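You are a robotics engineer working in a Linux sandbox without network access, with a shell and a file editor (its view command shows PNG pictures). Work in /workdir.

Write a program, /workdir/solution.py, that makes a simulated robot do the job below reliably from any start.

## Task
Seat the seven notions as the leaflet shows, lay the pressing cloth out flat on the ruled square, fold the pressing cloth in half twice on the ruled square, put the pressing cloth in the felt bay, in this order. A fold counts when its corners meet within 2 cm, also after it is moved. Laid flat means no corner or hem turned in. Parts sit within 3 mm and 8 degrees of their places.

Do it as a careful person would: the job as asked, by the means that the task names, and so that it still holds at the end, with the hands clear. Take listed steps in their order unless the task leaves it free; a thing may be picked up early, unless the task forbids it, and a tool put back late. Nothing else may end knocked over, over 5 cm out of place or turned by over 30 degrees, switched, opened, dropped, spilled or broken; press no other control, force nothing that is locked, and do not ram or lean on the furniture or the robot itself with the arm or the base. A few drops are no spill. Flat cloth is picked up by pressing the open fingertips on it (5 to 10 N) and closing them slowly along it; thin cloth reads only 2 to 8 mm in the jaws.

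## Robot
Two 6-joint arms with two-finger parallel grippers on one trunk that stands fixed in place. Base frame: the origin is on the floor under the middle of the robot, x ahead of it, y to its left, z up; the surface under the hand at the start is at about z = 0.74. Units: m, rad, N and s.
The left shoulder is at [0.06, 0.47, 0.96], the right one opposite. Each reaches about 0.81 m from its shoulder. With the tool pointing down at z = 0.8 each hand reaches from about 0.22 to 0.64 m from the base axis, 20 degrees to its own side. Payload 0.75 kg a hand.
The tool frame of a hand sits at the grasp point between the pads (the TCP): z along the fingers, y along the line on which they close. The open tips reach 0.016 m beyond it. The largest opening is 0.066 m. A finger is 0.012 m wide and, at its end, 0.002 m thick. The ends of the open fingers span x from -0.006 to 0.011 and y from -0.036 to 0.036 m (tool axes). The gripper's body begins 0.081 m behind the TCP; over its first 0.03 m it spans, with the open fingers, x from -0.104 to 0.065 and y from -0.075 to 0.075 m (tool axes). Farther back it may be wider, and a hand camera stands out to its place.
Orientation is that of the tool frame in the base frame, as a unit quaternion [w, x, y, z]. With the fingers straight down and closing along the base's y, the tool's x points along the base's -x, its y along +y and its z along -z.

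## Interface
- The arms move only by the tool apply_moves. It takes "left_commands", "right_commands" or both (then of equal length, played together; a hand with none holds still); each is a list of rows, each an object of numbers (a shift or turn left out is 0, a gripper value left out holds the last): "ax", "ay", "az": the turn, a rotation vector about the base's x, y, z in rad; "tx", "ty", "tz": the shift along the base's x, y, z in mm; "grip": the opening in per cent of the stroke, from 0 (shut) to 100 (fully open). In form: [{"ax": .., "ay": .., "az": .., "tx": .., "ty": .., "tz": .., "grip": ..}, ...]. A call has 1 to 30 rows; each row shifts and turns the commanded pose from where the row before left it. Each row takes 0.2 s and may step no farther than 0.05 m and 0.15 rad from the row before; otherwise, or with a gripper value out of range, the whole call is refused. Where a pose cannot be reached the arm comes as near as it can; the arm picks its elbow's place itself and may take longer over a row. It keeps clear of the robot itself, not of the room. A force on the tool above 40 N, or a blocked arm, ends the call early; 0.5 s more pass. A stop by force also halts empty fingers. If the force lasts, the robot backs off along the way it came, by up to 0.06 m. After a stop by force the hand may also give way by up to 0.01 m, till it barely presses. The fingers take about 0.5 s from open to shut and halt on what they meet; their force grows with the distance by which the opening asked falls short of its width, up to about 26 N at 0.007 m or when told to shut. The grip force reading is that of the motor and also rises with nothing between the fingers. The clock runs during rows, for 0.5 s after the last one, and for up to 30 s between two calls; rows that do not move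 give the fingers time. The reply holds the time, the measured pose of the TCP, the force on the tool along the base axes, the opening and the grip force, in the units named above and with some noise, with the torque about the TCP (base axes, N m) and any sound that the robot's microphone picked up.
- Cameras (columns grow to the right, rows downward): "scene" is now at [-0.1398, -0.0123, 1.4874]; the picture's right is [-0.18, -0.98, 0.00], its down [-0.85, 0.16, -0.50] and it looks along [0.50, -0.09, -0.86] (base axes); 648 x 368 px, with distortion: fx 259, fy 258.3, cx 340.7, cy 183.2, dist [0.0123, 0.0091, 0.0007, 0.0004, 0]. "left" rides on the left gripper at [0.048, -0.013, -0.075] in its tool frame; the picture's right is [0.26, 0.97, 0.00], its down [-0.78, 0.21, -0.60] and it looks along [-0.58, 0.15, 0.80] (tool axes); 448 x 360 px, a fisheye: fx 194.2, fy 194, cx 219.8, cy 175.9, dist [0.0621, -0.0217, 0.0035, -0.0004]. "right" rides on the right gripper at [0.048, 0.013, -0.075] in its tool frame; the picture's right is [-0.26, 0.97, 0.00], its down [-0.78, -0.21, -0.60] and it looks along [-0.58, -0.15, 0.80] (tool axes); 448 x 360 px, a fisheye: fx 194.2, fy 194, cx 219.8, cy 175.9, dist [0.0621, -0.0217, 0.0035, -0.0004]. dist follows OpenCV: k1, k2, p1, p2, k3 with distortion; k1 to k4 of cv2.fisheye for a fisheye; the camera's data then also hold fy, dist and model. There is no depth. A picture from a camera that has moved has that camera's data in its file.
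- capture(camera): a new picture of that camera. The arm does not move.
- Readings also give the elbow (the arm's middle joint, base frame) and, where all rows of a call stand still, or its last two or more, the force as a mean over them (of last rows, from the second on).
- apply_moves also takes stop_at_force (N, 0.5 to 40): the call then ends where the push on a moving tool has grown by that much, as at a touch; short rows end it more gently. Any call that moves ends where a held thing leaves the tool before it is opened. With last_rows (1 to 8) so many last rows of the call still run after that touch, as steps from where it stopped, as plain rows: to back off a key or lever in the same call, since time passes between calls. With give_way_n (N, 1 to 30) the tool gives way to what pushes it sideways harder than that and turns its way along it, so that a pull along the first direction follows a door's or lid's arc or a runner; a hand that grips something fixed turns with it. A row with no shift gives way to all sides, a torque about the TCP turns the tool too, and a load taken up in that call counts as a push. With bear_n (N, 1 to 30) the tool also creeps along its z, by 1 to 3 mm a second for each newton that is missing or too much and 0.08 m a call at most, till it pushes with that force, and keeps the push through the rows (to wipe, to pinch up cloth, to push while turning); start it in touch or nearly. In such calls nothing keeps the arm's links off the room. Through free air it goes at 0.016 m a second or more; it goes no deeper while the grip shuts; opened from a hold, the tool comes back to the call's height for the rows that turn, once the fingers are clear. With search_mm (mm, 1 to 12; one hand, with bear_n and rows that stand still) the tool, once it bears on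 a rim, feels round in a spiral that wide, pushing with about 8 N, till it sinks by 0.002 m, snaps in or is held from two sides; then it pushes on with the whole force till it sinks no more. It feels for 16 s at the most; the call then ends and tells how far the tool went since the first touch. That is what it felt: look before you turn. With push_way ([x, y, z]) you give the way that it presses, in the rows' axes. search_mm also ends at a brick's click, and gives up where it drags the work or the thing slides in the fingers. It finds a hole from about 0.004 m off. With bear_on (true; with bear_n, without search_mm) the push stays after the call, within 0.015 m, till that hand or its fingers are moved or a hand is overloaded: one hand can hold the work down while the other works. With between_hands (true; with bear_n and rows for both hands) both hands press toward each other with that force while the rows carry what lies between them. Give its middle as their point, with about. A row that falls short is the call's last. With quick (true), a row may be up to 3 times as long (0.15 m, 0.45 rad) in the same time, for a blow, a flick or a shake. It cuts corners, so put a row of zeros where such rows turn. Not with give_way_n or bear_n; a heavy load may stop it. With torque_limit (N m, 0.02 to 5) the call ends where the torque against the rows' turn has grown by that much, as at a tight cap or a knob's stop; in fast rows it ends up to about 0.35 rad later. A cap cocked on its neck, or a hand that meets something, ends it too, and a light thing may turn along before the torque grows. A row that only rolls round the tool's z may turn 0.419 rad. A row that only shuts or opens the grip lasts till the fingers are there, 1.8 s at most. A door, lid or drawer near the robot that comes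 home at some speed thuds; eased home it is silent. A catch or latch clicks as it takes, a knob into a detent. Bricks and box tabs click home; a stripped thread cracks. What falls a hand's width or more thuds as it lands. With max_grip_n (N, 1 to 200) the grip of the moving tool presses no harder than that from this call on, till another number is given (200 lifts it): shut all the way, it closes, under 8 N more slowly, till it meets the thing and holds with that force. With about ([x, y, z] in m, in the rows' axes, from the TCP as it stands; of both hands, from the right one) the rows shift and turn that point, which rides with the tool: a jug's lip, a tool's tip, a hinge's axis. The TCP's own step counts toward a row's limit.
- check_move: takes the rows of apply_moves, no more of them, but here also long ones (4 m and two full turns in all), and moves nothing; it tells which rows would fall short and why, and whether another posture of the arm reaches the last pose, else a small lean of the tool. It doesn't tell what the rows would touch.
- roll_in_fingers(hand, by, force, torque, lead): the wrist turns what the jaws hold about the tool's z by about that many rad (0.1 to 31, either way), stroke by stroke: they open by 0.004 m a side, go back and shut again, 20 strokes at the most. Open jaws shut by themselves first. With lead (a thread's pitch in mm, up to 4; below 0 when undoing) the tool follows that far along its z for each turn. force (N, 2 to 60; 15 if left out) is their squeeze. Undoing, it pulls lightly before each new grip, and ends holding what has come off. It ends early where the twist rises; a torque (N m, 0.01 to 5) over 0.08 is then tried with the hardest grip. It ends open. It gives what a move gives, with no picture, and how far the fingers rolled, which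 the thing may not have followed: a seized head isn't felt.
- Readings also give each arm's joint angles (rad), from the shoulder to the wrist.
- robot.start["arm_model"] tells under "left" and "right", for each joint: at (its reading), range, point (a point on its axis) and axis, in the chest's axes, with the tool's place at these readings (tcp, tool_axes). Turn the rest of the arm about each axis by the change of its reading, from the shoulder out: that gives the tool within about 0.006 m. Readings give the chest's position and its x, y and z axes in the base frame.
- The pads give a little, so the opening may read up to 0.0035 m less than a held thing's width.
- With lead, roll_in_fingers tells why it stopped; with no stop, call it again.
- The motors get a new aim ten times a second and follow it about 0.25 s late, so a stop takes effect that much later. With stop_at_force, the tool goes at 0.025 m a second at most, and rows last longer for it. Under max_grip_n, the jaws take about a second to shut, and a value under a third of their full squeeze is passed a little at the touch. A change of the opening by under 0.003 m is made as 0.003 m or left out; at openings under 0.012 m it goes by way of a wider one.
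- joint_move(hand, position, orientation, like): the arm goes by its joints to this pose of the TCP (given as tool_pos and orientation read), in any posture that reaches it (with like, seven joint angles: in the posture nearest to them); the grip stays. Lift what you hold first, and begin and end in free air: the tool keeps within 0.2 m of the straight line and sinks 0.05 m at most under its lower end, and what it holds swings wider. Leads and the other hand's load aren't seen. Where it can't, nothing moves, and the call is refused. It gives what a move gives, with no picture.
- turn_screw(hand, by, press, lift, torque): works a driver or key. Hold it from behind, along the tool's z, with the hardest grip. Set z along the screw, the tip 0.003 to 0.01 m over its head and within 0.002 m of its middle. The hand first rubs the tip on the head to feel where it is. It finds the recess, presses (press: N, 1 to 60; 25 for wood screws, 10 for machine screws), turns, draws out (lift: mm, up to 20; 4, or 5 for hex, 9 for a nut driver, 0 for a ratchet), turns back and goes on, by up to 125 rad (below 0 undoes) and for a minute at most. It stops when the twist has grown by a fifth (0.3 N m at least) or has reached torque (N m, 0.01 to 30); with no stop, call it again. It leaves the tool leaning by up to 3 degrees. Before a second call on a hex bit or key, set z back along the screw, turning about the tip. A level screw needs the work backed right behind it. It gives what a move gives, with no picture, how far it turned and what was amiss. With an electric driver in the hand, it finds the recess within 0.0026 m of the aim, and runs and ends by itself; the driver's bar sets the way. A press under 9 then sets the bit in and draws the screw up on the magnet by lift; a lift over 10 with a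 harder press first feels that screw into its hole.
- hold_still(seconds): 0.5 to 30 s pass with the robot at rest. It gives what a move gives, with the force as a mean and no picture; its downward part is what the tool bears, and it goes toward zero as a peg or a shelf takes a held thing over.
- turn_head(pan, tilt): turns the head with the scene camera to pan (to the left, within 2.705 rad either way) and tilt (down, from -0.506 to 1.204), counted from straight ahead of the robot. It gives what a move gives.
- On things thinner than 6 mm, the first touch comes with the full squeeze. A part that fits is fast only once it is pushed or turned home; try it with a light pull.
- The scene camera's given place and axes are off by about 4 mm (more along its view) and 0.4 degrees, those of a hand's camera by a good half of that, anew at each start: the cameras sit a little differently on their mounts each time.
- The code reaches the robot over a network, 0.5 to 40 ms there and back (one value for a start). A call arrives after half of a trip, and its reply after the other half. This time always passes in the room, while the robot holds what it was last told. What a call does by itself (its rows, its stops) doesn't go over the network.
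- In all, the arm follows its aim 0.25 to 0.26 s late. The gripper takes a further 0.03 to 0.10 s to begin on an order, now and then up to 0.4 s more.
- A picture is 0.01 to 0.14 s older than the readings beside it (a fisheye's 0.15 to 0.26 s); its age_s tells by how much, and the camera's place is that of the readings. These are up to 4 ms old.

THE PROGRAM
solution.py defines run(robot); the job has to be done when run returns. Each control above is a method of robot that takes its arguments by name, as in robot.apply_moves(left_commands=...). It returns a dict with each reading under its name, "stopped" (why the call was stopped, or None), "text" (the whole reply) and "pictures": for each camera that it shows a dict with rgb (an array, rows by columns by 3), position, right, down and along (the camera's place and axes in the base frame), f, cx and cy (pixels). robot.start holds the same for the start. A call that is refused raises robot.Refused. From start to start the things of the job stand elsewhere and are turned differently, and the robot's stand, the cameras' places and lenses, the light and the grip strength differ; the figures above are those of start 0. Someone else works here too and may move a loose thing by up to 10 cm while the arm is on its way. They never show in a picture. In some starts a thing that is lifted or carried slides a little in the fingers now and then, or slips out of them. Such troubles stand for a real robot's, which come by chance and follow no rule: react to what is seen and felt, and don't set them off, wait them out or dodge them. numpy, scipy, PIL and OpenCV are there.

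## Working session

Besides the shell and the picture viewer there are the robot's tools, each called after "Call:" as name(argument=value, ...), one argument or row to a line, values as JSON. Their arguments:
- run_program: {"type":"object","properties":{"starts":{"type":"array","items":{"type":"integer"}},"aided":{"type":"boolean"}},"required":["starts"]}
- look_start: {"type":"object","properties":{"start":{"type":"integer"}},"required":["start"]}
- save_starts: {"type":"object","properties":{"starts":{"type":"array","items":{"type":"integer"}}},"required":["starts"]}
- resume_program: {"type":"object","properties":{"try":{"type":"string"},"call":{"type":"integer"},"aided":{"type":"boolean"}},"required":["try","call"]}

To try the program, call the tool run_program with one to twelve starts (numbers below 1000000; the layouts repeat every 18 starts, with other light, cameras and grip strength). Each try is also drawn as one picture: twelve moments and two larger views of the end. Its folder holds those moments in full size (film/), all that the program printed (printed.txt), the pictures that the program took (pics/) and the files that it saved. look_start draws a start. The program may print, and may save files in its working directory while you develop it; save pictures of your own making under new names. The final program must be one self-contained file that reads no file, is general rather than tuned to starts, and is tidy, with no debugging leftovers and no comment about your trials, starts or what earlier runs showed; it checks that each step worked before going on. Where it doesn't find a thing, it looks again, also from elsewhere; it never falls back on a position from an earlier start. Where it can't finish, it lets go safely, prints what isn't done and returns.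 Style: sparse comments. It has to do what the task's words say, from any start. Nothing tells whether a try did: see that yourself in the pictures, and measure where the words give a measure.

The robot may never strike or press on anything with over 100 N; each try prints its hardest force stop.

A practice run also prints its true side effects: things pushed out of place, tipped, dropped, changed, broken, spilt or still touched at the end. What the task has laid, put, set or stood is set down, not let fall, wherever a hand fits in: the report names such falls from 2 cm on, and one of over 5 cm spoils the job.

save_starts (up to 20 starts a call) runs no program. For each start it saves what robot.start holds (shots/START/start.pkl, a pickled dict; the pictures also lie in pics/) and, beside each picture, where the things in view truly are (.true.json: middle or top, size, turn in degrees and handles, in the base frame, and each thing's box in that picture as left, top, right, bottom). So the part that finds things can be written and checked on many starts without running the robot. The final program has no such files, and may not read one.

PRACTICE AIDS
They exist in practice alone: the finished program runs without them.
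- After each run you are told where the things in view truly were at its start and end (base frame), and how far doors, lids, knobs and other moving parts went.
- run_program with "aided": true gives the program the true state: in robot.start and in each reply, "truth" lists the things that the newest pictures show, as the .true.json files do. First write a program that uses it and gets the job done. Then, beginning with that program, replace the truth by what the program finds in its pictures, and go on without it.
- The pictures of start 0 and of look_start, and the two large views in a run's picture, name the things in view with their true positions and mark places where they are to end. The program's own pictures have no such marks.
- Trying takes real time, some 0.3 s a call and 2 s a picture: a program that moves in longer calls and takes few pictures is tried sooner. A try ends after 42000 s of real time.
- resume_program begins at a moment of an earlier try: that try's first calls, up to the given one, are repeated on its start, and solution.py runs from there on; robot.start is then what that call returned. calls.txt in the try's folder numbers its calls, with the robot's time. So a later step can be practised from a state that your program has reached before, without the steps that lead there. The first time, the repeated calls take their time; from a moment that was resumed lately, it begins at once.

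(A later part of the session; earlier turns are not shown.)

```bash
cd /workdir; cat src/b_robot.py; cat e66.py e67.py; cat x.sh p.sh
```

```text
JOINTS = [0, 1, 3, 4, 5, 6]
PLAY = np.array([5.0, 10.0, 9.0, 1.0, 2.0, 2.0]) * 1e-3
STIFFNESS = np.array([60.0, 220.0, 250.0, 25.0, 25.0, 10.0])
# Joint zeros, sag of shoulder and elbow, tool offset, base offset and base yaw.
ARM_SPREAD = np.r_[np.radians([1.5, 1, 1, 4, 3, 3]), 0.01, 0.02, [0.001] * 3, [0.006] * 3, 0.006, 0.006, 0.002, 0.006]
DRAG = 0.45
PAD = np.array([0.003, 0.0, 0.0])
TIP = 0.016
OPENING = 0.066
REACH = 0.575
FINGER_OUTLINE = np.array([[-0.0115, 0.0356, -0.0141], [-0.0009, 0.0326, 0.0153],
                           [0.0089, 0.0329, 0.016], [0.0119, 0.0438, -0.0027]])
BODY = np.array([[[-0.04, -0.075, -0.12], [0.04, 0.075, -0.081]], [[-0.04, -0.04, -0.23], [0.062, 0.04, -0.065]],
                 [[-0.107, -0.035, -0.18], [0, 0.035, -0.095]]])
PLATFORM = Solid(flat_pose(0, 0, 0), [-0.5, -0.8, -0.2], [0.172, 0.8, 0.095])


def finger_points(width, side):
    back, across, outer = lattice(np.r_[0:0.04:0.004, 0.04:0.1:0.01], [0, 0.5, 1], [0, 0.5, 1]).T
    return np.c_[(0.006 + 0.15 * back) * across - (0.004 + 0.36 * back) * (1 - across),
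                 side * (width / 2 + outer * np.minimum(0.002 + 0.48 * back, 0.042)), TIP - back]


def hand_points(width):
    """Points on the fingers and on the gripper's body, in the frame of the pads."""
    body = [lattice(*(np.linspace(a, b, n) for a, b, n in zip(*box, (7, 7, 3)))) for box in BODY]
    return np.concatenate([finger_points(width, side) for side in (1, -1)] + body)


def hand_solids(pose):
    return [Solid(pose, *box) for box in BODY]


def clearance(pose, width, solids):
    points = pose(hand_points(width))
    return min(solid.gap(points) for solid in solids)


def tool_axes(yaw, lean=(0.0, 0.0)):
    """Fingers down with the camera looking toward yaw, then leaning so that they point along lean."""
    return turn([lean[1], -lean[0], 0.0]) @ turn(UP * yaw) @ DOWN


def yaw_and_lean(R):
    angle = np.arccos(np.clip(-R[2, 2], -1, 1))
    lean = unit(R[:2, 2]) * angle
    return bearing(-(turn([-lean[1], lean[0], 0.0]) @ R)[:, 0]), lean


class Arm:
    """An arm whose true pose is learnt from its camera; poses are those of the middle of its pads."""

    def __init__(self, name, start):
        model, chest = start["arm_model"][name], np.array(start["chest position"])
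        self.name, self.side = name, 1 if name == "left" else -1
        self.zero = np.array(model["at"])[JOINTS]
        self.limits = np.array(model["range"])[JOINTS]
        self.pivots = np.array(model["point"])[JOINTS] + chest
        self.axes = unit(np.array(model["axis"])[JOINTS])
        u, _, v = np.linalg.svd(np.array(model["tool_axes"]).T)
        self.rest = Pose(np.array(model["tcp"]) + chest, u @ v)
        self.shoulder = self.pivots[1]
        self.errors, self.doubt = np.zeros(len(ARM_SPREAD)), np.diag(ARM_SPREAD ** 2)
        self.mount_error = np.zeros(3)
        self.slack, self.strain = np.zeros(6), np.zeros(6)
        self.read(start)

    def read(self, reply):
        w, x, y, z = reply[self.name + "_orientation"]
        self.reading = Pose(reply[self.name + "_tool_pos"], Rotation.from_quat([x, y, z, w]).as_matrix())
        angles = np.array(reply[self.name + "_joint angles"])[JOINTS]
        self.q = self.solve(self.reading, angles, lambda q: self.nominal(q)[0])
        self.pose = self.true(self.q)
        self.width = reply[self.name + "_grip_width"]
        self.force = np.array(reply[self.name + "_force"])

    def nominal(self, q):
        R, t, axes, pivots = np.eye(3), np.zeros(3), [], []
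        for axis, pivot, angle in zip(self.axes, self.pivots, q - self.zero):
            axes.append(R @ axis)
            pivots.append(R @ pivot + t)
            R = R @ turn(axis * angle)
            t = pivots[-1] - R @ pivot
        pose = Pose(t, R) * self.rest
        return pose, np.vstack([np.cross(axes, pose.p - np.array(pivots)).T, np.array(axes).T])

    def true(self, q, errors=None):
        e = self.errors if errors is None else errors
        bent = q + e[:6]
        bent[1:3] += e[6:8] * self.nominal(q)[1][2, 1:3]
        return Pose(e[14:17], turn(UP * e[17])) * self.nominal(bent)[0] * Pose(e[8:11] + PAD, turn(e[11:14]))

    def solve(self, goal, q, forward=None):
        forward = forward or self.true
        for _ in range(12):
            miss = forward(q).twist_to(goal)
            if length(miss) < 2e-5:
                break
            J = self.nominal(q)[1]
            q = q + np.clip(np.linalg.solve(J.T @ J + 1e-5 * np.eye(6), J.T @ miss), -0.4, 0.4)
        return q

    def learn(self, twist, info):
        slope = np.stack([self.pose.twist_to(self.true(self.q, self.errors + 1e-5 * e)) / 1e-5
                          for e in np.eye(len(self.errors))], 1)
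        info = info @ np.linalg.inv(np.eye(6) + np.diag([0.0005 ** 2] * 3 + [0.002 ** 2] * 3) @ info)
        self.doubt = np.linalg.inv(np.linalg.inv(self.doubt) + slope.T @ info @ slope)
        self.errors = self.errors + self.doubt @ slope.T @ info @ twist
        self.doubt += np.diag((ARM_SPREAD / 50) ** 2)
        self.pose = self.true(self.q)

    def outward(self, p):
        return bearing(np.asarray(p)[:2] - self.shoulder[:2])

    def lean_to_reach(self, p, limit=REACH):
        """The least outward lean with which the pads get to p."""
        way = heading(self.outward(p))
        for angle in np.radians(np.arange(0, 90, 1.0)):
            if length(p - 0.2 * (way * np.sin(angle) - UP * np.cos(angle)) - self.shoulder) < limit:
                break
        return way[:2] * angle

    def over(self, p, yaw=None):
        p = np.array(p, float)
        return Pose(p, tool_axes(self.outward(p) if yaw is None else yaw, self.lean_to_reach(p)))

    def reaches(self, pose, limit=REACH + 0.008):
        return length(pose([0, 0, -0.2]) - self.shoulder) < limit

    def between(self, a, b, part):
        (yaw_a, lean_a), (yaw_b, lean_b) = yaw_and_lean(a.R), yaw_and_lean(b.R)
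        yaw_a, yaw_b = (self.outward(p) + wrap(yaw - self.outward(p)) for p, yaw in ((a.p, yaw_a), (b.p, yaw_b)))
        return Pose(a.p + (b.p - a.p) * part, tool_axes(yaw_a + (yaw_b - yaw_a) * part, lean_a + (lean_b - lean_a) * part))

    def rows(self, poses, loads):
        """Rows through these poses that press down with these loads and allow for friction in the joints and below."""
        rows, q, slack = [], self.q, self.slack
        last = self.nominal(q + slack + self.strain)[0]
        for pose, before, load in zip(poses, poses[:1] + poses, loads):
            ahead = self.solve(pose, q)
            slack = np.clip(slack + np.clip(8 * (ahead - q), -1.2 * PLAY, 1.2 * PLAY), -PLAY, PLAY)
            J = self.nominal(ahead)[1][:3]
            way = (pose.p - before.p) * [1, 1, 0]
            self.strain = load * (DRAG * way / max(length(way), 0.002) - UP) @ J / STIFFNESS
            q, command = ahead, self.nominal(ahead + slack + self.strain)[0]
            step = last.twist_to(command)
            step /= max(1, length(step[:3]) / 0.049, length(step[3:]) / 0.148)
            last = last.nudged(step)
            rows.append(dict(zip(("tx", "ty", "tz", "ax", "ay", "az"), map(float, step * [1e3, 1e3, 1e3, 1, 1, 1]))))
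        return rows, q + slack


class Rig:
    def __init__(self, robot):
        self.robot = robot
        self.left, self.right = self.arms = [Arm(name, robot.start) for name in ("left", "right")]
        self.scene_fix = Pose(np.zeros(3), np.eye(3))
        self.gains = {camera: np.ones(3) for camera in ("scene", "left", "right")}
        self.mat = self.tray = None
        self.fixtures = []
        self.cloth_y = 0.0

    def take(self, reply):
        for arm in self.arms:
            arm.read(reply)
            if reply["stopped"]:
                arm.slack, arm.strain = np.zeros(6), np.zeros(6)
        self.reply = reply
        return not reply["stopped"] and "out of reach" not in reply["text"]

    def play(self, paths, grips=None, loads=0.0, **options):
        """Runs one pose a row for each arm; False if the call stopped or fell short."""
        count = len(next(iter(paths.values())))
        for first in range(0, count, 30):
            commands, aims = {}, {}
            for arm, poses in paths.items():
                rows, aims[arm] = arm.rows(poses[first:first + 30], np.broadcast_to(loads, count)[first:])
                if grips and arm in grips:
                    for row, width in zip(rows, np.broadcast_to(grips[arm], count)[first:]):
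                        row["grip"] = float(np.clip(100 * width / OPENING, 0, 100))
                commands[arm.name + "_commands"] = rows
            done = self.take(self.robot.apply_moves(**commands, **options))
            for arm, aim in aims.items():
                arm.slack, arm.strain = np.clip(aim - arm.q, -PLAY, PLAY) * done, arm.strain * done
            if not done:
                return False
        return True

    def move(self, routes, step=0.03, grips=None, **options):
        """Takes the arms together along lists of waypoints, easing in and out."""
        routes = {arm: [arm.pose] + (route if isinstance(route, list) else [route]) for arm, route in routes.items()}
        legs = []
        for i in range(len(next(iter(routes.values()))) - 1):
            size = 1e-4
            for arm, route in routes.items():
                swing = 4 * length(route[i].twist_to(arm.between(route[i], route[i + 1], 0.25))[3:])
                size = max(size, length(route[i + 1].p - route[i].p) / step, swing / min(0.11, 8 * step))
            legs.append(size)
        marks = np.r_[0, np.cumsum(legs)]
        speeds = np.ones(int(np.ceil(marks[-1])))
        if marks[-1] * step > 0.012 and step > 0.006:
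            speeds = np.r_[0.4, speeds, 0.5, 0.2, 0.05]
        places = np.interp(np.cumsum(speeds) / speeds.sum() * marks[-1], marks, np.arange(len(marks)))
        paths = {arm: [arm.between(route[i], route[i + 1], t - i) for t in places for i in [min(int(t), len(legs) - 1)]]
                 for arm, route in routes.items()}
        return self.play(paths, grips, **options)

    def settle(self, goals, within=0.0015, tries=4):
        for _ in range(tries):
            misses = {arm: arm.pose.twist_to(goal) for arm, goal in goals.items()}
            off = {arm: goals[arm] for arm, miss in misses.items() if length(miss[:3]) > within or length(miss[3:]) > 0.015}
            if not off:
                return True
            if not self.move(off, step=0.01):
                return False
        return False

    def go(self, arm, route, step=0.03, width=None, within=0.004):
        route = route if isinstance(route, list) else [route]
        done = self.move({arm: route}, step, None if width is None else {arm: width})
        if done:
            self.settle({arm: route[-1]}, within)
        return done

    def grip(self, widths, rows=1, **options):
        """Takes the fingers to these openings, evenly over the rows."""
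        commands = {arm.name + "_commands": [{"grip": float(np.clip(100 * w / OPENING, 0, 100))}
                                             for w in np.linspace(arm.width, width, rows + 1)[1:]]
                    for arm, width in widths.items()}
        return self.take(self.robot.apply_moves(**commands, **options))

    def let_go(self, arms, width, rows=3):
        for _ in range(3):
            self.grip({arm: width for arm in arms}, rows)
            if all(arm.width > width - 0.004 for arm in arms):
                return

    def pause(self, seconds=0.5):
        self.take(self.robot.hold_still(seconds=seconds))

    def look(self, arm):
        self.pause()
        view = View(self.robot.capture(camera=arm.name)["pictures"][arm.name], self.gains[arm.name])
        view.mount = (arm.reading.inverse() * view.pose).shifted(-PAD - arm.mount_error)
        view.opening = arm.width
        return view.placed(arm.pose * view.mount)

    def scene(self):
        view = View(self.robot.capture(camera="scene")["pictures"]["scene"], self.gains["scene"])
        return view.placed(self.scene_fix * view.pose)

    def park(self, *arms):
        routes = {}
        for arm in arms:
            rest = arm.over([0.33, arm.side * 0.5, 1.02], 0.0)
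            if length(rest.p - arm.pose.p) > 0.03:
                routes[arm] = [arm.pose.shifted(UP * np.clip(0.9 - arm.pose.p[2], 0, 0.2)), rest]
        if routes:
            self.move(routes, step=0.035)

    def make_way(self, arm):
        self.park(*(other for other in self.arms if other is not arm))


def tip_of(arm):
    return arm.pose([0, 0, TIP])


def fingers_offset(view):
    """How far the open fingers lie from where the camera's given mount puts them."""
    curves = []
    for side in (1, -1):
        corners = FINGER_OUTLINE * [1, side, 1] - PAD
        for a, b, count in zip(corners, corners[1:], (14, 6, 14)):
            ends = [a + (b - a) * 0.15, b - (b - a) * 0.15]
            curves.append(segment(*ends[::-side], count))
    points, along = joined(curves)
    view, grey = view.placed(view.mount), view.rgb.mean(-1) / 255
    fit = Fit(lambda x: (view.project(points + x), view.project(points + x + 1e-4 * along)),
              lambda uv: rise(sample(grey, uv)), [0.003] * 3, [12, 8, 4, 2], least=0.08)
    return fit.x if fit.good.mean() > 0.7 else None
def tell(rig,tag):
    cloth=survey(rig); C=cloth.sheet(); brief(tag); gaps(rig); print('   open',SPY.truth['pressing cloth']['lies_open'],'area',round(cloth.area/0.09,3),C and [(mm(c.p)[:2],round(1e3*c.short)) for c in C]); mark(rig,tag)
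    T=own(rig); g=sorted(int(1e3*length(a-b)) for a,b in itertools.combinations(T,2) if length(a-b)<0.1); BRIEF2.append(f"{SPY.n} {tag} {SPY.truth['pressing cloth']['lies_open']} {g}"); return C
BRIEF2=[]
def say(name,f=lambda r:r):
    o=globals()[name]
    def g(*a,**k):
        r=o(*a,**k); print(SPY.n,name,None if r is None else f(r)); return r
    globals()[name]=g
say('end_of_strip',lambda r:[mm(p)[:2] for p in r.values()]); say('close_look',lambda c:(mm(c.p)[:2],round(1e3*c.short))); say('sweep_out'); say('pinch_edge')
def after(cls,name,pics=False):
    f=getattr(cls,name)
    def g(*a,**k):
        r=f(*a,**k); brief(name); print('      tips',[mm(tip_of(x)) for x in RIG.arms],r)
        if pics: [keep('held',RIG.look(x)) for x in RIG.arms]
        return r
    setattr(cls,name,g)
_grip=Rig.grip
def grip(s,*a,**k):
    if sys._getframe(1).f_code.co_name=='take' and Q.get('pics'): [keep('held shut',s.look(x)) for x in s.arms]
    return _grip(s,*a,**k)
Rig.grip=grip
_settle=Rig.settle
def settle(s,*a,**k):
    r=_settle(s,*a,**k)
    if sys._getframe(1).f_code.co_name in('take','turn_onto'):
        print('   ',SPY.n,'settled',r,[mm(x.pose([0,0,TIP])-x.pose.R[:,1]*np.sign(x.pose.R[2,1])*x.width/2) for x in s.arms])
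        if Q.get('pics'): [keep('held in',s.look(x)) for x in s.arms]; brief('in')
    return r
Rig.settle=settle
after(Crease,'take'); after(Page,'raise_end'); after(Page,'take')
def body(robot):
    try: chain(robot)
    finally:
        if Q.get('brief'): BRIEF.append(' | '.join(BRIEF2))
def chain(robot):
    exec(Q.get('do',''),globals())
    rig,L,R=begin(robot) if 'STATE' not in globals() else resume(robot)
    S=Q.get('first',0); E=Q.get('last',9)
    if S<=0: print(hang_and_lay(rig)); tell(rig,'laid')
    if S<=1<=E: print(smooth(rig) is not None)
    if S<=2<=E: C=tell(rig,'flat'); print(first_fold(rig,C))
    if S<=3<=E: C=tell(rig,'fold1'); print(turn_strip(rig,C))
    if S<=4<=E: C=tell(rig,'turned'); print(second_fold(rig,C))
    if S<=5<=E:
        C=tell(rig,'fold2'); find_tray(rig,[]); print(stow(rig,C))
    tell(rig,'end')
K=dict(bite=0.055,side=0.07,ys=-0.1,land=0.045,zend=0.012,arm='R',turn=0.115,opn=0.05); K.update(Q)
def body(robot):
    rig,L,R=resume(robot); m=rig.mat
    c=survey(rig).sheet(); brief('strip'); gaps(rig)
    inw=unit(c[0].p+c[3].p-c[1].p-c[2].p); ah=np.cross(inw,UP)
    g=c[2].p-ah*K['side']; cloth=look_down(rig,g,ah); hem=cloth.hem_near(g,inw); print('hem',mm(hem))
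    pinch_edge(rig,{R:(hem,inw,bearing(ah))},K['bite'],K['bite']+0.009,0.0,0.15,8.0); rig.grip({R:0.0}); brief('shut'); gaps(rig); keep('held',rig.look(R))
    x=m.local(tip_of(R))[0]; Rr=tool_axes(0.0,[0.15,0]); n=0.3-K['bite']
    def at(y,z,dx=0): return Pose(m([x+dx,y,z])-Rr@[0,0,TIP],Rr)
    y0=m.local(tip_of(R))[1]; ys=K['ys']
    rig.move({R:[R.pose.shifted(UP*0.03),at(y0+0.04,0.15),at(y0+0.04,n+0.03),at(ys,n+0.03)]},0.015); rig.pause(1.0); brief('hang'); gaps(rig); keep('held',rig.look(R)); mark(rig,'hang')
    rig.move({R:[at(ys,n+0.008),at(ys+0.06,n-0.03),at(ys+0.12,n-0.08),at(ys+0.17,K['turn'])]},0.012); brief('half'); gaps(rig); keep('held',rig.look(R)); mark(rig,'half')
    C=own(rig); f=m.local(C[np.argsort(C[:,2])[:2]].mean(0)); ye=f[1]+K['land']; yf=ys+0.17; dx=f[0]-K['side']-x
    rig.move({R:[at(yf+(ye-yf)*t,z,dx*t) for t,z in ((0.2,K['turn']-0.003),(0.55,0.085),(0.85,0.045),(1,K['zend']))]},0.01); brief('down'); print(mm(tip_of(R))); keep('held',rig.look(R))
    rig.let_go([R],K['opn'],5); lift(rig,R,by=0.08); keep('held',rig.look(R)); rig.park(R); brief('laid'); gaps(rig); mark(rig,'laid')
#!/bin/bash
cd /workdir; cat common.py $1 > e.py; python3 build.py e.py $2
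#!/bin/bash
# p.sh eN.py RUN 'params'
cd /workdir; (echo "$3"; cat $1) > ep.py; ./x.sh ep.py $2
```

```bash
cd /workdir; cat common.py; cat v2.sh v3.sh v4.sh; cat zs.py | head -40
```

```text
import sys
_scene=Rig.scene; _lom=look_on_mat
def _tag(): 
    f=sys._getframe(2)
    return f.f_code.co_name+'<'+f.f_back.f_code.co_name
def _s(rig):
    v=_scene(rig); keep('scene '+_tag(),v); return v
Rig.scene=_s
def look_on_mat(rig,arm):
    v=_lom(rig,arm); keep(arm.name[0].upper()+' '+_tag(),v,sure=v.sure); return v
def DEV(tag,cams=''):
    keep(tag,_scene(RIG)); t=SPY.truth.get('pressing cloth')
    for a in RIG.arms:
        if a.name[0] in cams: keep(a.name[0].upper()+' '+tag,RIG.look(a))
    if t: print(SPY.n,tag,(1e3*(np.array(t['own_corners'])-SPY.truth['ruled square']['top'])).round().astype(int).tolist(),t['lies_open'],t['top_z'],[a.width for a in RIG.arms])
def resume(robot):
    rig=Rig(robot); restore(rig,STATE); _scene(rig)
    return rig,rig.left,rig.right
def begin(robot):
    rig=Rig(robot); L,R=rig.arms
    rig.park(L,R); calibrate_scene(rig); calibrate_arm(rig,R); rig.park(R); calibrate_arm(rig,L); mark(rig,'calibrated')
    return rig,L,R
def run(robot): devrun(robot,body)
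_pinch=pinch; PICS=False
def pinch(rig,poses,*a,**k):
    r=_pinch(rig,poses,*a,**k)
    for arm,pose in poses.items():
        y,l=yaw_and_lean(pose.R)
        print(SPY.n,'pinch',arm.name,(1e3*rig.mat.local(pose([0,0,TIP]))).round(),'yaw',round(np.degrees(y)),'lean',round(np.degrees(length(l))),'drift',(1e3*(arm.pose.p-pose.p)).round(),'w',arm.width,r)
        if PICS: keep(arm.name[0].upper()+' pinched',rig.look(arm))
    return r
def tip_pose(arm,p,yaw=None,margin=0.0):
    lean=arm.lean_to_reach(p+UP*TIP,REACH-margin)
    R=tool_axes(arm.outward(p) if yaw is None else yaw,lean)
    return Pose(p-R@[0.001,0,TIP]+UP*0.005*np.sin(length(lean)),R)
def put(rig,arm,pose,load,width=0.0):
    rig.move({arm:[arm.pose.shifted(UP*np.clip(0.82-arm.pose.p[2],0,1)),pose.shifted(UP*0.06),pose.shifted(UP*0.025)]},0.03,{arm:width})
    rig.settle({arm:pose.shifted(UP*0.025)},0.002,3)
    rig.play({arm:[pose.shifted(UP*z) for z in (0.018,0.01,0.004,0.001,0,0)]},loads=np.array([0,0,0,0,0.5,1])*load)
def closeup(rig,arm,p,tag):
    pose=arm.over(at_height(p,0.82)-0.02*heading(arm.outward(p)))
    rig.go(arm,[arm.pose.shifted(UP*np.clip(0.82-arm.pose.p[2],0,1)),pose],width=OPENING,within=0.01); v=look_on_mat(rig,arm); LOG[-1]['tag']=tag; LOG[-1]['spot']=p
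    t=SPY.truth['pressing cloth']; C=(1e3*(np.array(t['own_corners'])-SPY.truth['ruled square']['top'])).round().astype(int)
    print(SPY.n,tag,C[np.argmin(length(C-1e3*rig.mat.local(p)))].tolist(),t['lies_open'])
def wipe(rig,arm,a,b,load,width=0.0,yaw=None):
    put(rig,arm,tip_pose(arm,a,yaw),load,width)
    n=int(length(b-a)/0.006)
    ok=rig.play({arm:[tip_pose(arm,p,yaw) for p in np.linspace(a,b,n)]},loads=load)
    rig.move({arm:arm.pose.shifted(UP*0.05)},0.02)
def flick(rig,arm,a,out,yaw,load=4):
    put(rig,arm,tip_pose(arm,a,yaw),load,0.014)
    w=np.linspace(0.014,0.066,12)
    rig.play({arm:[tip_pose(arm,a+out*(x-0.014)/2,yaw) for x in w]},{arm:w},loads=load)
    rig.move({arm:arm.pose.shifted(UP*0.05)},0.02)
def own(rig,i=None):
    C=np.array(SPY.truth['pressing cloth']['own_corners'])-SPY.truth['ruled square']['top']+rig.mat.p
    return C if i is None else C[i]
def sides(rig):
    C=own(rig); return (1e3*length((C-np.roll(C,-1,0))[:,:2])).round().tolist()
WATCH=set()
def watch(name,cams=''):
    f=globals()[name]
    def g(*a,**k):
        r=f(*a,**k); DEV('mid '+name,cams)
        print('      tips',[(1e3*RIG.mat.local(tip_of(x))).round().astype(int).tolist() for x in RIG.arms]); return r
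    globals()[name]=g
_tip=ClothMap.tip
def loud_tips():
    def t(s,c,w):
        r=_tip(s,c,w)
        if s.view.fisheye: print('   tip',None if r is None else (1e3*s.mat.local(r)[:2]).round().tolist(),s.view.sure)
        return r
    ClothMap.tip=t
def gaps(rig):
    C=own(rig); print('gaps',{f'{i}{j}':(round(1e3*length((C[i]-C[j])[:2])),round(1e3*length(C[i]-C[j]))) for i,j in itertools.combinations(range(4),2) if length(C[i]-C[j])<0.12})
def mm(p): return (1e3*RIG.mat.local(p)).round().astype(int).tolist()
def loud_loads():
    f=Rig.play
    def g(s,paths,grips=None,loads=0.0,**k):
        r=f(s,paths,grips,loads,**k)
        if np.any(loads):
            print('   load',[(a.name[0],mm(P[0]([0,0,TIP])),mm(P[-1]([0,0,TIP])),(1e3*(tip_of(a)-P[-1]([0,0,TIP]))).round(1).tolist(),a.force.tolist()) for a,P in paths.items()])
        return r
    Rig.play=g
def watchm(cls,name,cams=''):
    f=getattr(cls,name)
    def g(*a,**k):
        r=f(*a,**k); DEV('mid '+name,cams)
        print('      tips',[mm(tip_of(x)) for x in RIG.arms],r); return r
    setattr(cls,name,g)
_sq=ClothMap.square_corner
def loud_square():
    def t(s,*a):
        r=_sq(s,*a)
        if s.view.fisheye: print('   square',mm(a[0].p)[:2],None if r is None else (mm(r.p)[:2],mm(r.tip)[:2]),s.view.sure)
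        return r
    ClothMap.square_corner=t
def loud_crease(rig,c,tag):
    print('  ',tag,[mm(p)[:2] for p in c.ends.values()],[(int(np.degrees(yaw_and_lean(p.R)[0])),int(np.degrees(length(yaw_and_lean(p.R)[1])))) for p in c.poses.values()])
    hover(rig,c.poses); [look_on_mat(rig,a) for a in rig.arms]
    c.take(); DEV('shut'); c.hang(); DEV('hanging'); keep('held',rig.look(rig.right)); c.lay(); rig.park(*rig.arms); DEV('laid'); gaps(rig); mark(rig,tag)
def brief(tag):
    v=_scene(RIG); keep(tag,v); C=(1e3*(np.array(SPY.truth['pressing cloth']['own_corners'])-SPY.truth['ruled square']['top'])).round().astype(int)
    print(SPY.n,tag,C.tolist(),'top z',round(1e3*(SPY.truth['pressing cloth']['top_z']-TABLE)),[round(1e3*a.width,1) for a in RIG.arms])
def side_look(rig,p,tag='held side'):
    R=rig.right; Rr=tool_axes(np.pi/2,[0,0.55]); pose=Pose(at_height(p,TABLE+0.02)-[0,0.03,0]-Rr@[0,0,TIP],Rr)
    rig.go(R,[R.pose.shifted(UP*np.clip(0.84-R.pose.p[2],0,1)),pose.shifted(UP*0.06),pose],width=OPENING,within=0.01); keep(tag,rig.look(R))
#!/bin/bash
# v2.sh RUN scene-slice hand-tags
cd /workdir; python3 zs.py $1 ${2:-:} 5; cp view/a.png view/b.png; python3 hw.py $1 ${3:-held}; python3 - <<'P'
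import cv2, numpy as np
a,b=cv2.imread('/workdir/view/a.png'),cv2.imread('/workdir/view/b.png')
b=cv2.resize(b,None,fx=0.63,fy=0.63,interpolation=cv2.INTER_AREA); w=max(a.shape[1],b.shape[1])
cv2.imwrite('/workdir/view/a.png',np.vstack([cv2.copyMakeBorder(x,0,0,0,w-x.shape[1],0) for x in (b,a)]))
P
#!/bin/bash
# v2.sh RUN scene-slice hand-tags
cd /workdir; python3 zs.py $1 ${2:-:} 5; cp view/a.png view/b.png; python3 hf.py $1 ${3:-held}; python3 - <<'P'
import cv2, numpy as np
a,b=cv2.imread('/workdir/view/a.png'),cv2.imread('/workdir/view/b.png')
b=cv2.resize(b,None,fx=0.63,fy=0.63,interpolation=cv2.INTER_AREA); w=max(a.shape[1],b.shape[1])
cv2.imwrite('/workdir/view/a.png',np.vstack([cv2.copyMakeBorder(x,0,0,0,w-x.shape[1],0) for x in (b,a)]))
P
#!/bin/bash
# v2.sh RUN scene-slice hand-tags
cd /workdir; python3 zs.py $1 ${2:-:} 5; cp view/a.png view/b.png; python3 hz.py $1 ${3:-held}; python3 - <<'P'
import cv2, numpy as np
a,b=cv2.imread('/workdir/view/a.png'),cv2.imread('/workdir/view/b.png')
b=cv2.resize(b,None,fx=0.63,fy=0.63,interpolation=cv2.INTER_AREA); w=max(a.shape[1],b.shape[1])
cv2.imwrite('/workdir/view/a.png',np.vstack([cv2.copyMakeBorder(x,0,0,0,w-x.shape[1],0) for x in (b,a)]))
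P
from dev import *
# zoomed scene views: zs.py RUNS [slice] [cols]
V=[v for r in sys.argv[1].split(',') for v in views(r) if not v.fisheye and not v.tag.startswith('scene')]
if len(sys.argv)>2: V=eval('V['+sys.argv[2]+']')
ims=[]
for v in V:
    t=v.truth['pressing cloth']; off=v.mat.p-v.truth['ruled square']['top']
    uv=v.project(np.array(t['own_corners'])+off); c=((uv.max(0)+uv.min(0))/2).astype(int); r=int(max(60,np.ptp(uv,axis=0).max()/2+15))
    o=np.maximum(c-r,0); S=460/(2*r); im=big(v.rgb[o[1]:o[1]+2*r,o[0]:o[0]+2*r],S)
    dots(im,uv-o,S,r=2.5)
    ims.append(label(im,f'{v.call} {v.tag} {t["lies_open"]}'))
show('a',montage(ims,int(sys.argv[3]) if len(sys.argv)>3 else 4,1.0))
```

```bash
cd /workdir; cat src/d_cloth_sight.py; cat build.py
```

```text
CLOTH = 0.3
CHECK = CLOTH / 8
BAND = 0.0165


def tints(rgb):
    """How green and how blue each pixel is, whatever its brightness."""
    r, g, b = np.moveaxis(rgb, -1, 0)
    level = (r + g + b) / 3 + 10
    return (g - (r + b) / 2) / level, (b - r) / level


def soft_step(x, width):
    return 0.5 + 0.5 * np.tanh(x / width)


def stripes(u, width):
    """1 on the gingham's blue bands; u runs from a hem that begins with a white one."""
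    return soft_step(BAND / 2 - np.abs(wrap(u + BAND / 2, CHECK)), width)


def find_checks(view, mat):
    """Where the cloth's blue checks lie, on the ruled square or off it."""
    plan = Plan(mat.p[0] + np.array([-0.25, 0.3]), mat.p[1] + np.array([-0.5, 0.7]), 0.003, TABLE + 0.008)
    rgb = plan.draw(view, blur(view.rgb, 0.6))
    blue, level = tints(rgb)[1].astype(np.float32), rgb.mean(-1)
    blue = np.where(level > 0.4 * np.median(level), np.maximum(blue, 0), 0).astype(np.float32)
    checks = (cv2.morphologyEx(blue, cv2.MORPH_TOPHAT, disc(6)) > 0.17) & (blue > 0.22)
    checks &= cv2.dilate(level, disc(5)) > 1.1 * np.median(level)
    count, parts = cv2.connectedComponents(cv2.dilate(checks.astype(np.uint8), disc(6)))
    spots = cv2.connectedComponents(checks.astype(np.uint8))[1]
    votes = [0] + [len(np.unique(spots[checks & (parts == i)])) for i in range(1, count)]
    return plan.points[checks & (parts == np.argmax(votes))] if max(votes) >= 6 else None


class Corner:
    """Where two hems meet; blue tells for each whether it begins with a blue band."""

    def __init__(self, p, hems, blue=(0, 0), misfit=0.0):
        self.p, self.hems, self.blue, self.misfit = p, hems, blue, misfit
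        self.inward = unit(unit(hems).sum(0))
        self.tip = p

    @property
    def short(self):
        return (self.tip - self.p) @ self.inward

    def moved_to(self, tip):
        return self if tip is None else Corner(tip - 0.002 * self.inward, self.hems)

    def next_to(self, other):
        return (sum(self.blue) + sum(other.blue)) % 2 == 1


class ClothMap:
    """The cloth on the ruled square, seen from above."""

    def __init__(self, view, mat, cell=0.0015, height=0.001):
        self.view, self.mat = view, mat
        self.plan = plan = Plan(mat.p[0] + np.array([-0.24, 0.24]), mat.p[1] + np.array([-0.25, 0.25]), cell, TABLE + height)
        rgb = plan.draw(view, blur(view.rgb, 0.5))
        green, blue = tints(rgb)
        level = rgb.mean(-1)
        self.on_mat = (np.abs(mat.local(plan.points)[..., :2]) < MAT / 2 - 0.003).all(-1)
        bare = self.on_mat & (green > 0.11) & (level > 50)
        bright, tint = (np.median(level[bare]), np.median(green[bare])) if bare.sum() > 100 else (150, 0.16)
        self.seen = cv2.erode((level > np.where(blue > 0.35, 0.22, 0.42) * bright).astype(np.uint8), disc(2)) > 0
        unruled = cv2.morphologyEx(np.where(self.seen, green, 0).astype(np.float32), cv2.MORPH_CLOSE, disc(2))
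        self.cover = np.clip((0.75 - unruled / tint) / 0.55, 0, 1)
        self.blue = np.clip(blue * self.cover, -0.1, 1).astype(np.float32)
        checks = (self.blue > 0.25) & self.seen & (self.cover > 0.5)
        beyond = cv2.dilate(checks.astype(np.uint8), disc(int(0.02 / cell))) > 0
        mask = np.where(self.on_mat, self.cover > 0.5, beyond) & self.seen
        count, parts = cv2.connectedComponents(cv2.morphologyEx(mask.astype(np.uint8), cv2.MORPH_OPEN, disc(2)))
        votes = np.bincount(parts[checks & self.on_mat], minlength=count) * (np.arange(count) > 0)
        self.mask = ndimage.binary_fill_holes((votes > 0.15 * votes.max())[parts])
        self.area = self.mask.sum() * cell ** 2
        self.layers = np.dstack([self.cover, self.blue, self.seen, self.seen & self.on_mat]).astype(np.float32)
        rim = self.mask & ~ndimage.binary_erosion(self.mask)
        self.rim = plan.points[rim & ndimage.binary_erosion(self.seen & self.on_mat, iterations=2)]
        self.enclosed = len(self.rim) / max(rim.sum(), 1)

    def sheet(self):
        """The four corners of spread or folded cloth: near left, near right, far right, far left."""
        if self.area < 0.012:
            return None
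        box = cv2.boxPoints(cv2.minAreaRect((1e3 * self.plan.points[self.mask][:, :2]).astype(np.float32))) / 1e3
        box = np.c_[box, np.full(4, self.plan.z)]
        box = box[np.argsort([(bearing(self.mat.R.T @ (p - box.mean(0))) - np.pi / 2) % (2 * np.pi) for p in box])]
        guesses = [Corner(p, unit([box[(i + 1) % 4] - p, box[i - 1] - p]), misfit=np.inf) for i, p in enumerate(box)]
        return [self.square_corner(guess) or guess for guess in guesses]

    def square_corner(self, guess, start=0.035):
        """Where the hems near a guessed corner would meet, and the tip that the cloth has there."""
        p, hems = guess.p, unit(guess.hems)
        for band in (0.04, 0.02, 0.012):
            along = np.linalg.solve(hems[:, :2].T, (self.rim - p)[:, :2].T)
            lines = []
            for u, v in (along, along[::-1]):
                near = (u > start) & (u < start + 0.08) & (np.abs(v) < band) & (v < u - 0.01)
                if near.sum() < 8 or np.ptp(u[near]) < 0.02:
                    return None
                slope = np.cov(u[near], v[near])[0, 1] / (np.var(u[near]) + 0.007 ** 2)
                lines.append((slope, v[near].mean() - slope * u[near].mean()))
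            (a, b), (c, d) = lines
            p = p + np.linalg.solve([[1, -c], [-a, 1]], [d, b]) @ hems
            hems = unit(np.array([[1, a], [c, 1]]) @ hems)
        corner = Corner(p, hems)
        corner.tip = self.tip(corner, 0.07)
        return None if corner.tip is None else corner

    def tip(self, corner, within):
        """The outline's outermost point near a corner."""
        near = self.rim[length(self.rim - corner.p) < within]
        depth = near @ corner.inward
        return near[depth < depth.min() + 0.002].mean(0) if len(near) > 5 else None

    def hem_near(self, p, inward, within=0.02):
        """The point of the outline that lies inward or outward of p."""
        u, v = ((self.rim - p) @ np.c_[np.cross(UP, inward), inward]).T
        near = (np.abs(u) < within) & (np.abs(v) < 0.03)
        return at_height(p + inward * np.median(v[near]), TABLE) if near.sum() > 10 else None

    def band_edge(self, p, inward):
        """The nearest point along the hem at which a blue band begins or ends, as one does in its middle."""
        along = np.cross(UP, inward)
        u, v = lattice(np.arange(-CHECK, CHECK, 0.001), np.arange(0.002, 0.002 + CHECK, 0.002)).T
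        _, blue, seen, _ = sample(self.layers, self.plan.index(p + np.outer(u, along) + np.outer(v, inward))).T
        waves = np.array([np.ones_like(u)] + [f(2 * np.pi * t / CHECK) for t in (u, v) for f in (np.cos, np.sin)])
        _, a, b, _, _ = np.linalg.lstsq((waves * seen).T, blue * seen, rcond=None)[0]
        shifts = wrap(np.arctan2(b, a) * CHECK / (2 * np.pi) + np.array([-0.5, 0.5]) * BAND, CHECK)
        return p + along * min(shifts, key=abs) * (np.hypot(a, b) > 0.04)

    def corners(self, near=None, within=np.inf):
        found = []
        reach = int(0.02 / self.plan.cell)
        for outline in cv2.findContours(self.mask.astype(np.uint8), cv2.RETR_EXTERNAL, cv2.CHAIN_APPROX_NONE)[0]:
            points = self.plan.point(outline[:, 0])
            a, b = unit(np.roll(points, reach, 0) - points), unit(np.roll(points, -reach, 0) - points)
            sharp = ndimage.gaussian_filter1d((a * b).sum(1), 2, mode="wrap")
            inside = sample(self.mask.astype(np.float32), self.plan.index(points + 0.008 * unit(a + b))) > 0.5
            for i in np.flatnonzero((sharp == ndimage.maximum_filter1d(sharp, reach, mode="wrap")) & (sharp > -0.55) & inside):
                if near is None or length(points[i] - near) < within:
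                    found.append(self.match(points[i], unit(a[i] + b[i])))
        return sorted((c for c in found if c.misfit < 1.5), key=lambda c: c.misfit)

    def match(self, p, inward):
        """Fits the gingham's corner patterns to the outline's point p and keeps the best."""
        u, v = np.meshgrid(*[np.arange(-0.009, 0.056, 0.003)] * 2)
        weight = np.exp(-(np.maximum(u, 0) ** 2 + np.maximum(v, 0) ** 2) / (2 * 0.035 ** 2))
        soft = np.clip(1.0 * length(p - self.view.pose.p) / self.view.focal[0], 0.002, 0.004)
        wedge = soft_step(u, soft) * soft_step(v, soft)
        inner = weight * soft_step(u - 0.002, 0.001) * soft_step(v - 0.002, 0.001)
        angles = bearing(inward) + np.array([np.pi / 4, -np.pi / 4])

        def frame(x):
            return p - 0.002 * inward + np.r_[x[:2] * 0.005, 0], heading(angles + 0.15 * x[2:4]) * (1 + 0.07 * x[4:, None])

        def misses(x, pattern):
            origin, hems = frame(x)
            cover, blue, seen, known = np.moveaxis(sample(self.layers, self.plan.index(
                origin + u[..., None] * hems[0] + v[..., None] * hems[1])), -1, 0)
            w = inner * seen + 1e-6
            blue, pattern = (z - np.average(z, weights=w) for z in (blue, pattern))
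            blue, pattern = (z / np.sqrt((w * z * z).sum() + 1e-4) for z in (blue, pattern))
            outline = np.where(known > 0.5, cover - wedge, 0.25) * np.sqrt(weight / weight.sum()) * 5
            return np.r_[outline.ravel(), (1.3 * np.sqrt(w) * (blue - pattern)).ravel(), 0.1 * x]

        best = None
        for blue in itertools.product((0, 1), repeat=2):
            a, b = (stripes(z - BAND * k, soft) for z, k in zip((u, v), blue))
            x, cost = descend(lambda x: misses(x, a * b + 0.2 * (a + b)), np.zeros(6))
            if best is None or cost < best.misfit:
                best = Corner(*frame(x), blue, cost)
        return best
import sys, glob, pickle
src="\n\n".join(open(f).read() for f in sorted(glob.glob('/workdir/src/*.py')))
if len(sys.argv)>1:
    src+="\n\n"+open('/workdir/devhook.py').read()+"\n\n"
    if len(sys.argv)>2:
        S=pickle.load(open(glob.glob(f'/workdir/runs/{sys.argv[2]}*/log.pkl')[0],'rb'))[1]
        src+="STATE="+repr(S[max(S)])+"\n"
    src+=open(sys.argv[1]).read()
open('/workdir/solution.py','w').write(src)
compile(src,'solution','exec')
```

```bash
cd /workdir; cat > e68.py <<'E'
K=dict(bite=0.045,side=0.014,xs=0.265,land=0.03,zend=0.012,turn=0.115,opn=0.04,lean=0.55,load=7.0,fwd=0.17); K.update(Q)
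def body(robot):
    rig,L,R=resume(robot); m=rig.mat
    c=survey(rig).sheet(); brief('strip'); gaps(rig)
    ahead=lengthwise(c); inward={arm:arm.side*np.cross(ahead,UP) for arm in rig.arms}
    near=end_of_strip(rig,c[0].p,c[1].p,ahead); print([mm(p) for p in near.values()])
    spots={arm:(near[arm]+K['side']*way,ahead,bearing(way)) for arm,way in inward.items()}
    print(pinch_edge(rig,spots,K['bite'],K['bite']+0.009,0.0,K['lean'],K['load'])); rig.grip(dict.fromkeys(rig.arms,0.0)); brief('shut'); gaps(rig)
    [keep('held',rig.look(a)) for a in rig.arms]; mark(rig,'shut')
    tips={a:at_height(tip_of(a),TABLE) for a in rig.arms}; mid=(tips[L]+tips[R])/2; half=length(tips[L]-tips[R])/2; print('half',half)
    n=0.3-K['bite']; y0=m.local(mid)[1]
    def at(x,z,dy=0,back=0):
        out={}
        for a in rig.arms:
            Rr=tool_axes(bearing(-a.side*m.R[:,1]),K['lean']*(-a.side*m.R[:2,1])+back*m.R[:2,0])
            out[a]=Pose(m([x,y0+dy+a.side*half,z])-Rr@[0,0,TIP],Rr)
        return out
    def carry(st,step=0.012):
        P=[at(*s) for s in st]; r=rig.move({a:[p[a] for p in P] for a in rig.arms},step); print('  tips',[mm(tip_of(a)) for a in rig.arms],r)
    x0=m.local(mid)[0]; xs=K['xs']-m.p[0]
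    carry([(x0,0.03),(x0+0.04,0.15),(x0+0.04,n+0.03),(xs,n+0.03)],0.015); rig.pause(1.0); brief('hang'); gaps(rig); keep('held',rig.look(R)); mark(rig,'hang')
    xf=xs+K['fwd']
    carry([(xs,n+0.008),(xs+0.06,n-0.03),(xs+0.12,n-0.08),(xf,K['turn'])]); brief('half'); gaps(rig); [keep('held',rig.look(a)) for a in rig.arms]; mark(rig,'half')
    C=own(rig); f=m.local(C[np.argsort(C[:,2])[:2]].mean(0)); xe=f[0]+K['land']; dy=f[1]-y0
    carry([(xf+(xe-xf)*t,z,dy*t) for t,z in ((0.2,K['turn']-0.003),(0.55,0.085),(0.85,0.045),(1,K['zend']))],0.01); brief('down'); gaps(rig); [keep('held',rig.look(a)) for a in rig.arms]; mark(rig,'down')
    rig.let_go(rig.arms,K['opn'],5); lift(rig,L,R,by=0.08); [keep('held',rig.look(a)) for a in rig.arms]; rig.park(L,R); brief('laid'); gaps(rig); mark(rig,'laid')
E
./p.sh e68.py 118 'Q={}'; ls runs | tail -8
```

```text
113_start0
114_start0
115_start0
116_start0
117_start0
118_start0
119_start0
120_start0
```

Call:
resume_program(
  try="118_start0",
  call=163,
  aided=true,
)

```text
start 0: the program ran to its end; ended at 370 s after 49 calls; force stops 0; side effects: none; picture: runs/121_start0/film.png
truly, at the start (base frame, m): blue cotton reel middle [0.363, 0.155, 0.764], turned 179.0 degrees; red cotton reel middle [0.37, 0.352, 0.764], turned -89.0 degrees; black cotton reel middle [0.392, 0.268, 0.764], turned 78.0 degrees; tailors thimble middle [0.297, 0.219, 0.755], turned 163.0 degrees; round tape measure middle [0.281, 0.357, 0.755], turned 74.0 degrees; little pincushion middle [0.293, 0.271, 0.763], turned -150.0 degrees; chalk pen middle [0.311, 0.174, 0.776], turned 47.0 degrees; pressing cloth middle [0.52, 0.341, 0.756], its own corners [[0.473, 0.446, 0.741], [0.46, 0.3, 0.74], [0.578, 0.287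, 0.741], [0.589, 0.436, 0.741]], 30% lying open; ruled square top [0.4, -0.08, 0.74], turned -90.0 degrees; felt bay top [0.475, -0.415, 0.748], turned -90.0 degrees; pink notions tray middle [0.323, 0.255, 0.746], turned -89.0 degrees; patched orange t-shirt middle [0.756, 0.321, 0.778], its own corners (two of the hem, then the upper outer ends) [[0.786, 0.298, 0.745], [0.728, 0.309, 0.745], [0.661, 0.288, 0.745], [0.806, 0.364, 0.745]], the middle of its top edge [0.721, 0.325, 0.804], 17% lying open; mending basket middle [0.745, 0.315, 0.767], turned -90.0 degrees
truly, at the end (base frame, m): blue cotton reel middle [0.363, 0.155, 0.764], turned 179.0 degrees; red cotton reel middle [0.37, 0.352, 0.764], turned -89.0 degrees; black cotton reel middle [0.392, 0.268, 0.764], turned 78.0 degrees; tailors thimble middle [0.297, 0.219, 0.755], turned 163.0 degrees; round tape measure middle [0.281, 0.357, 0.755], turned 74.0 degrees; little pincushion middle [0.293, 0.271, 0.763], turned -150.0 degrees; chalk pen middle [0.311, 0.174, 0.776], turned 47.0 degrees; pressing cloth middle [0.354, -0.086, 0.746], its own corners [[0.301, -0.124, 0.741], [0.28, -0.092, 0.74], [0.316, -0.18, 0.741], [0.324, -0.187, 0.744]], 31% lying open; ruled square top [0.4, -0.08, 0.74], turned -90.0 degrees; felt bay top [0.475, -0.415, 0.748], turned -90.0 degrees; wooden fitting tray middle [0.41, -0.415, 0.758], turned -90.0 degrees; pink notions tray middle [0.323, 0.255, 0.746], turned -89.0 degrees; folded blue t-shirt middle [0.705, -0.47, 0.771], turned -89.0 degrees
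4 strip [[161, -32, 9], [151, -31, 1], [-148, -25, 1], [-138, -33, 1]] top z 15 [0.0, 0.0]
gaps {'01': (10, 13), '23': (13, 13)}
[[-148, 117, 0], [-148, -30, 0]]
True
20 shut [[160, -32, 9], [150, -31, 1], [-91, -22, 1], [-92, -25, 30]] top z 30 [2.3, 2.3]
gaps {'01': (10, 13), '23': (3, 29)}
== call 24 t 329.9 shut
half 0.05748378941594256
  tips [[-130, 98, 279], [-128, -8, 281]] True
27 hang [[-106, -44, 5], [-128, -32, 9], [-130, -18, 276], [-130, -21, 306]] top z 306 [2.3, 2.3]
gaps {'01': (25, 25), '23': (3, 30)}
== call 29 t 339.1 hang
  tips [[37, 102, 115], [41, -15, 113]] True
31 half [[-73, -42, 1], [-105, -21, 1], [41, -24, 110], [40, -27, 139]] top z 139 [2.3, 2.3]
gaps {'01': (38, 38), '23': (3, 29)}
== call 35 t 346.9 half
  tips [[-57, 27, 16], [-58, -93, 16]] True
37 down [[-99, -44, 1], [-120, -12, 0], [-58, -102, 12], [-59, -105, 41]] top z 41 [2.3, 2.3]
gaps {'01': (38, 38), '02': (71, 72), '03': (73, 83), '12': (109, 110), '13': (111, 119), '23': (3, 29)}
== call 41 t 353.9 down
49 laid [[-99, -44, 1], [-120, -12, 0], [-84, -100, 1], [-76, -107, 4]] top z 28 [40.3, 40.3]
gaps {'01': (38, 38), '02': (58, 58), '03': (67, 67), '12': (95, 95), '13': (105, 105), '23': (11, 11)}
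== call 49 t 370.3 laid
```

```bash
cd /workdir; ./v2.sh 121 : held
```

```text
(no output)
```

View /workdir/view/a.png

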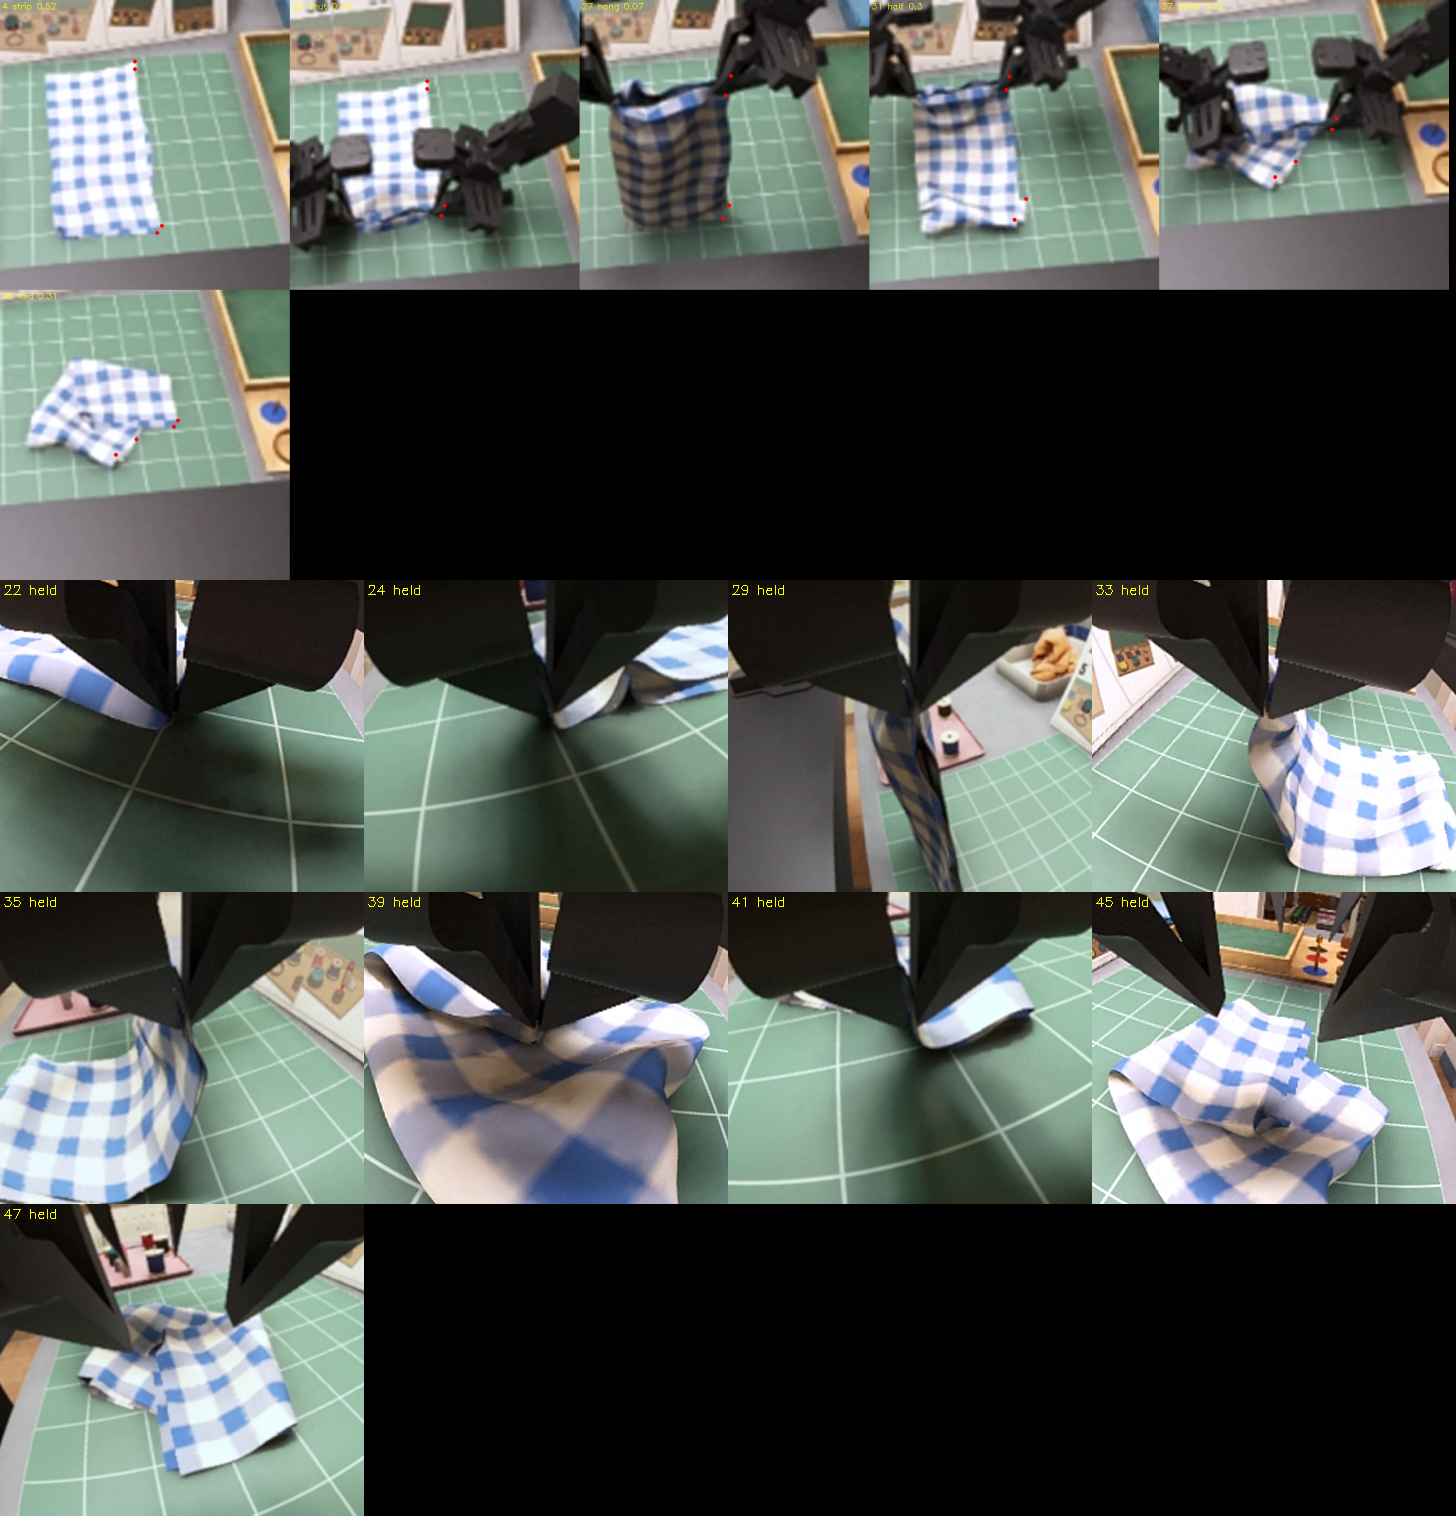

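```bash
cd /workdir; python3 - <<'E'
s=open('e68.py').read()
s=s.replace("bite=0.045","bite=0.055").replace("xs=0.265","xs=0.25").replace("fwd=0.17","fwd=0.225").replace("turn=0.115","turn=0.108")
s=s.replace("n=0.3-K['bite'];","n=K.get('n',0.27);")
s=s.replace("carry([(xs,n+0.008),(xs+0.06,n-0.03),(xs+0.12,n-0.08),(xf,K['turn'])])","carry([(xs+0.01,n+0.008),(xs+0.075,n-0.03),(xs+0.145,n-0.095),(xf-0.03,K['turn']+0.012),(xf,K['turn'])])")
s=s.replace("dy=f[1]-y0","dy=f[1]+0.074-y0")
s=s.replace("((0.2,K['turn']-0.003),(0.55,0.085),(0.85,0.045)","((0.3,K['turn']),(0.62,0.085),(0.87,0.045)")
open('e68.py','w').write(s)
E
./p.sh e68.py 118 'Q={}'
```

```text
(no output)
```

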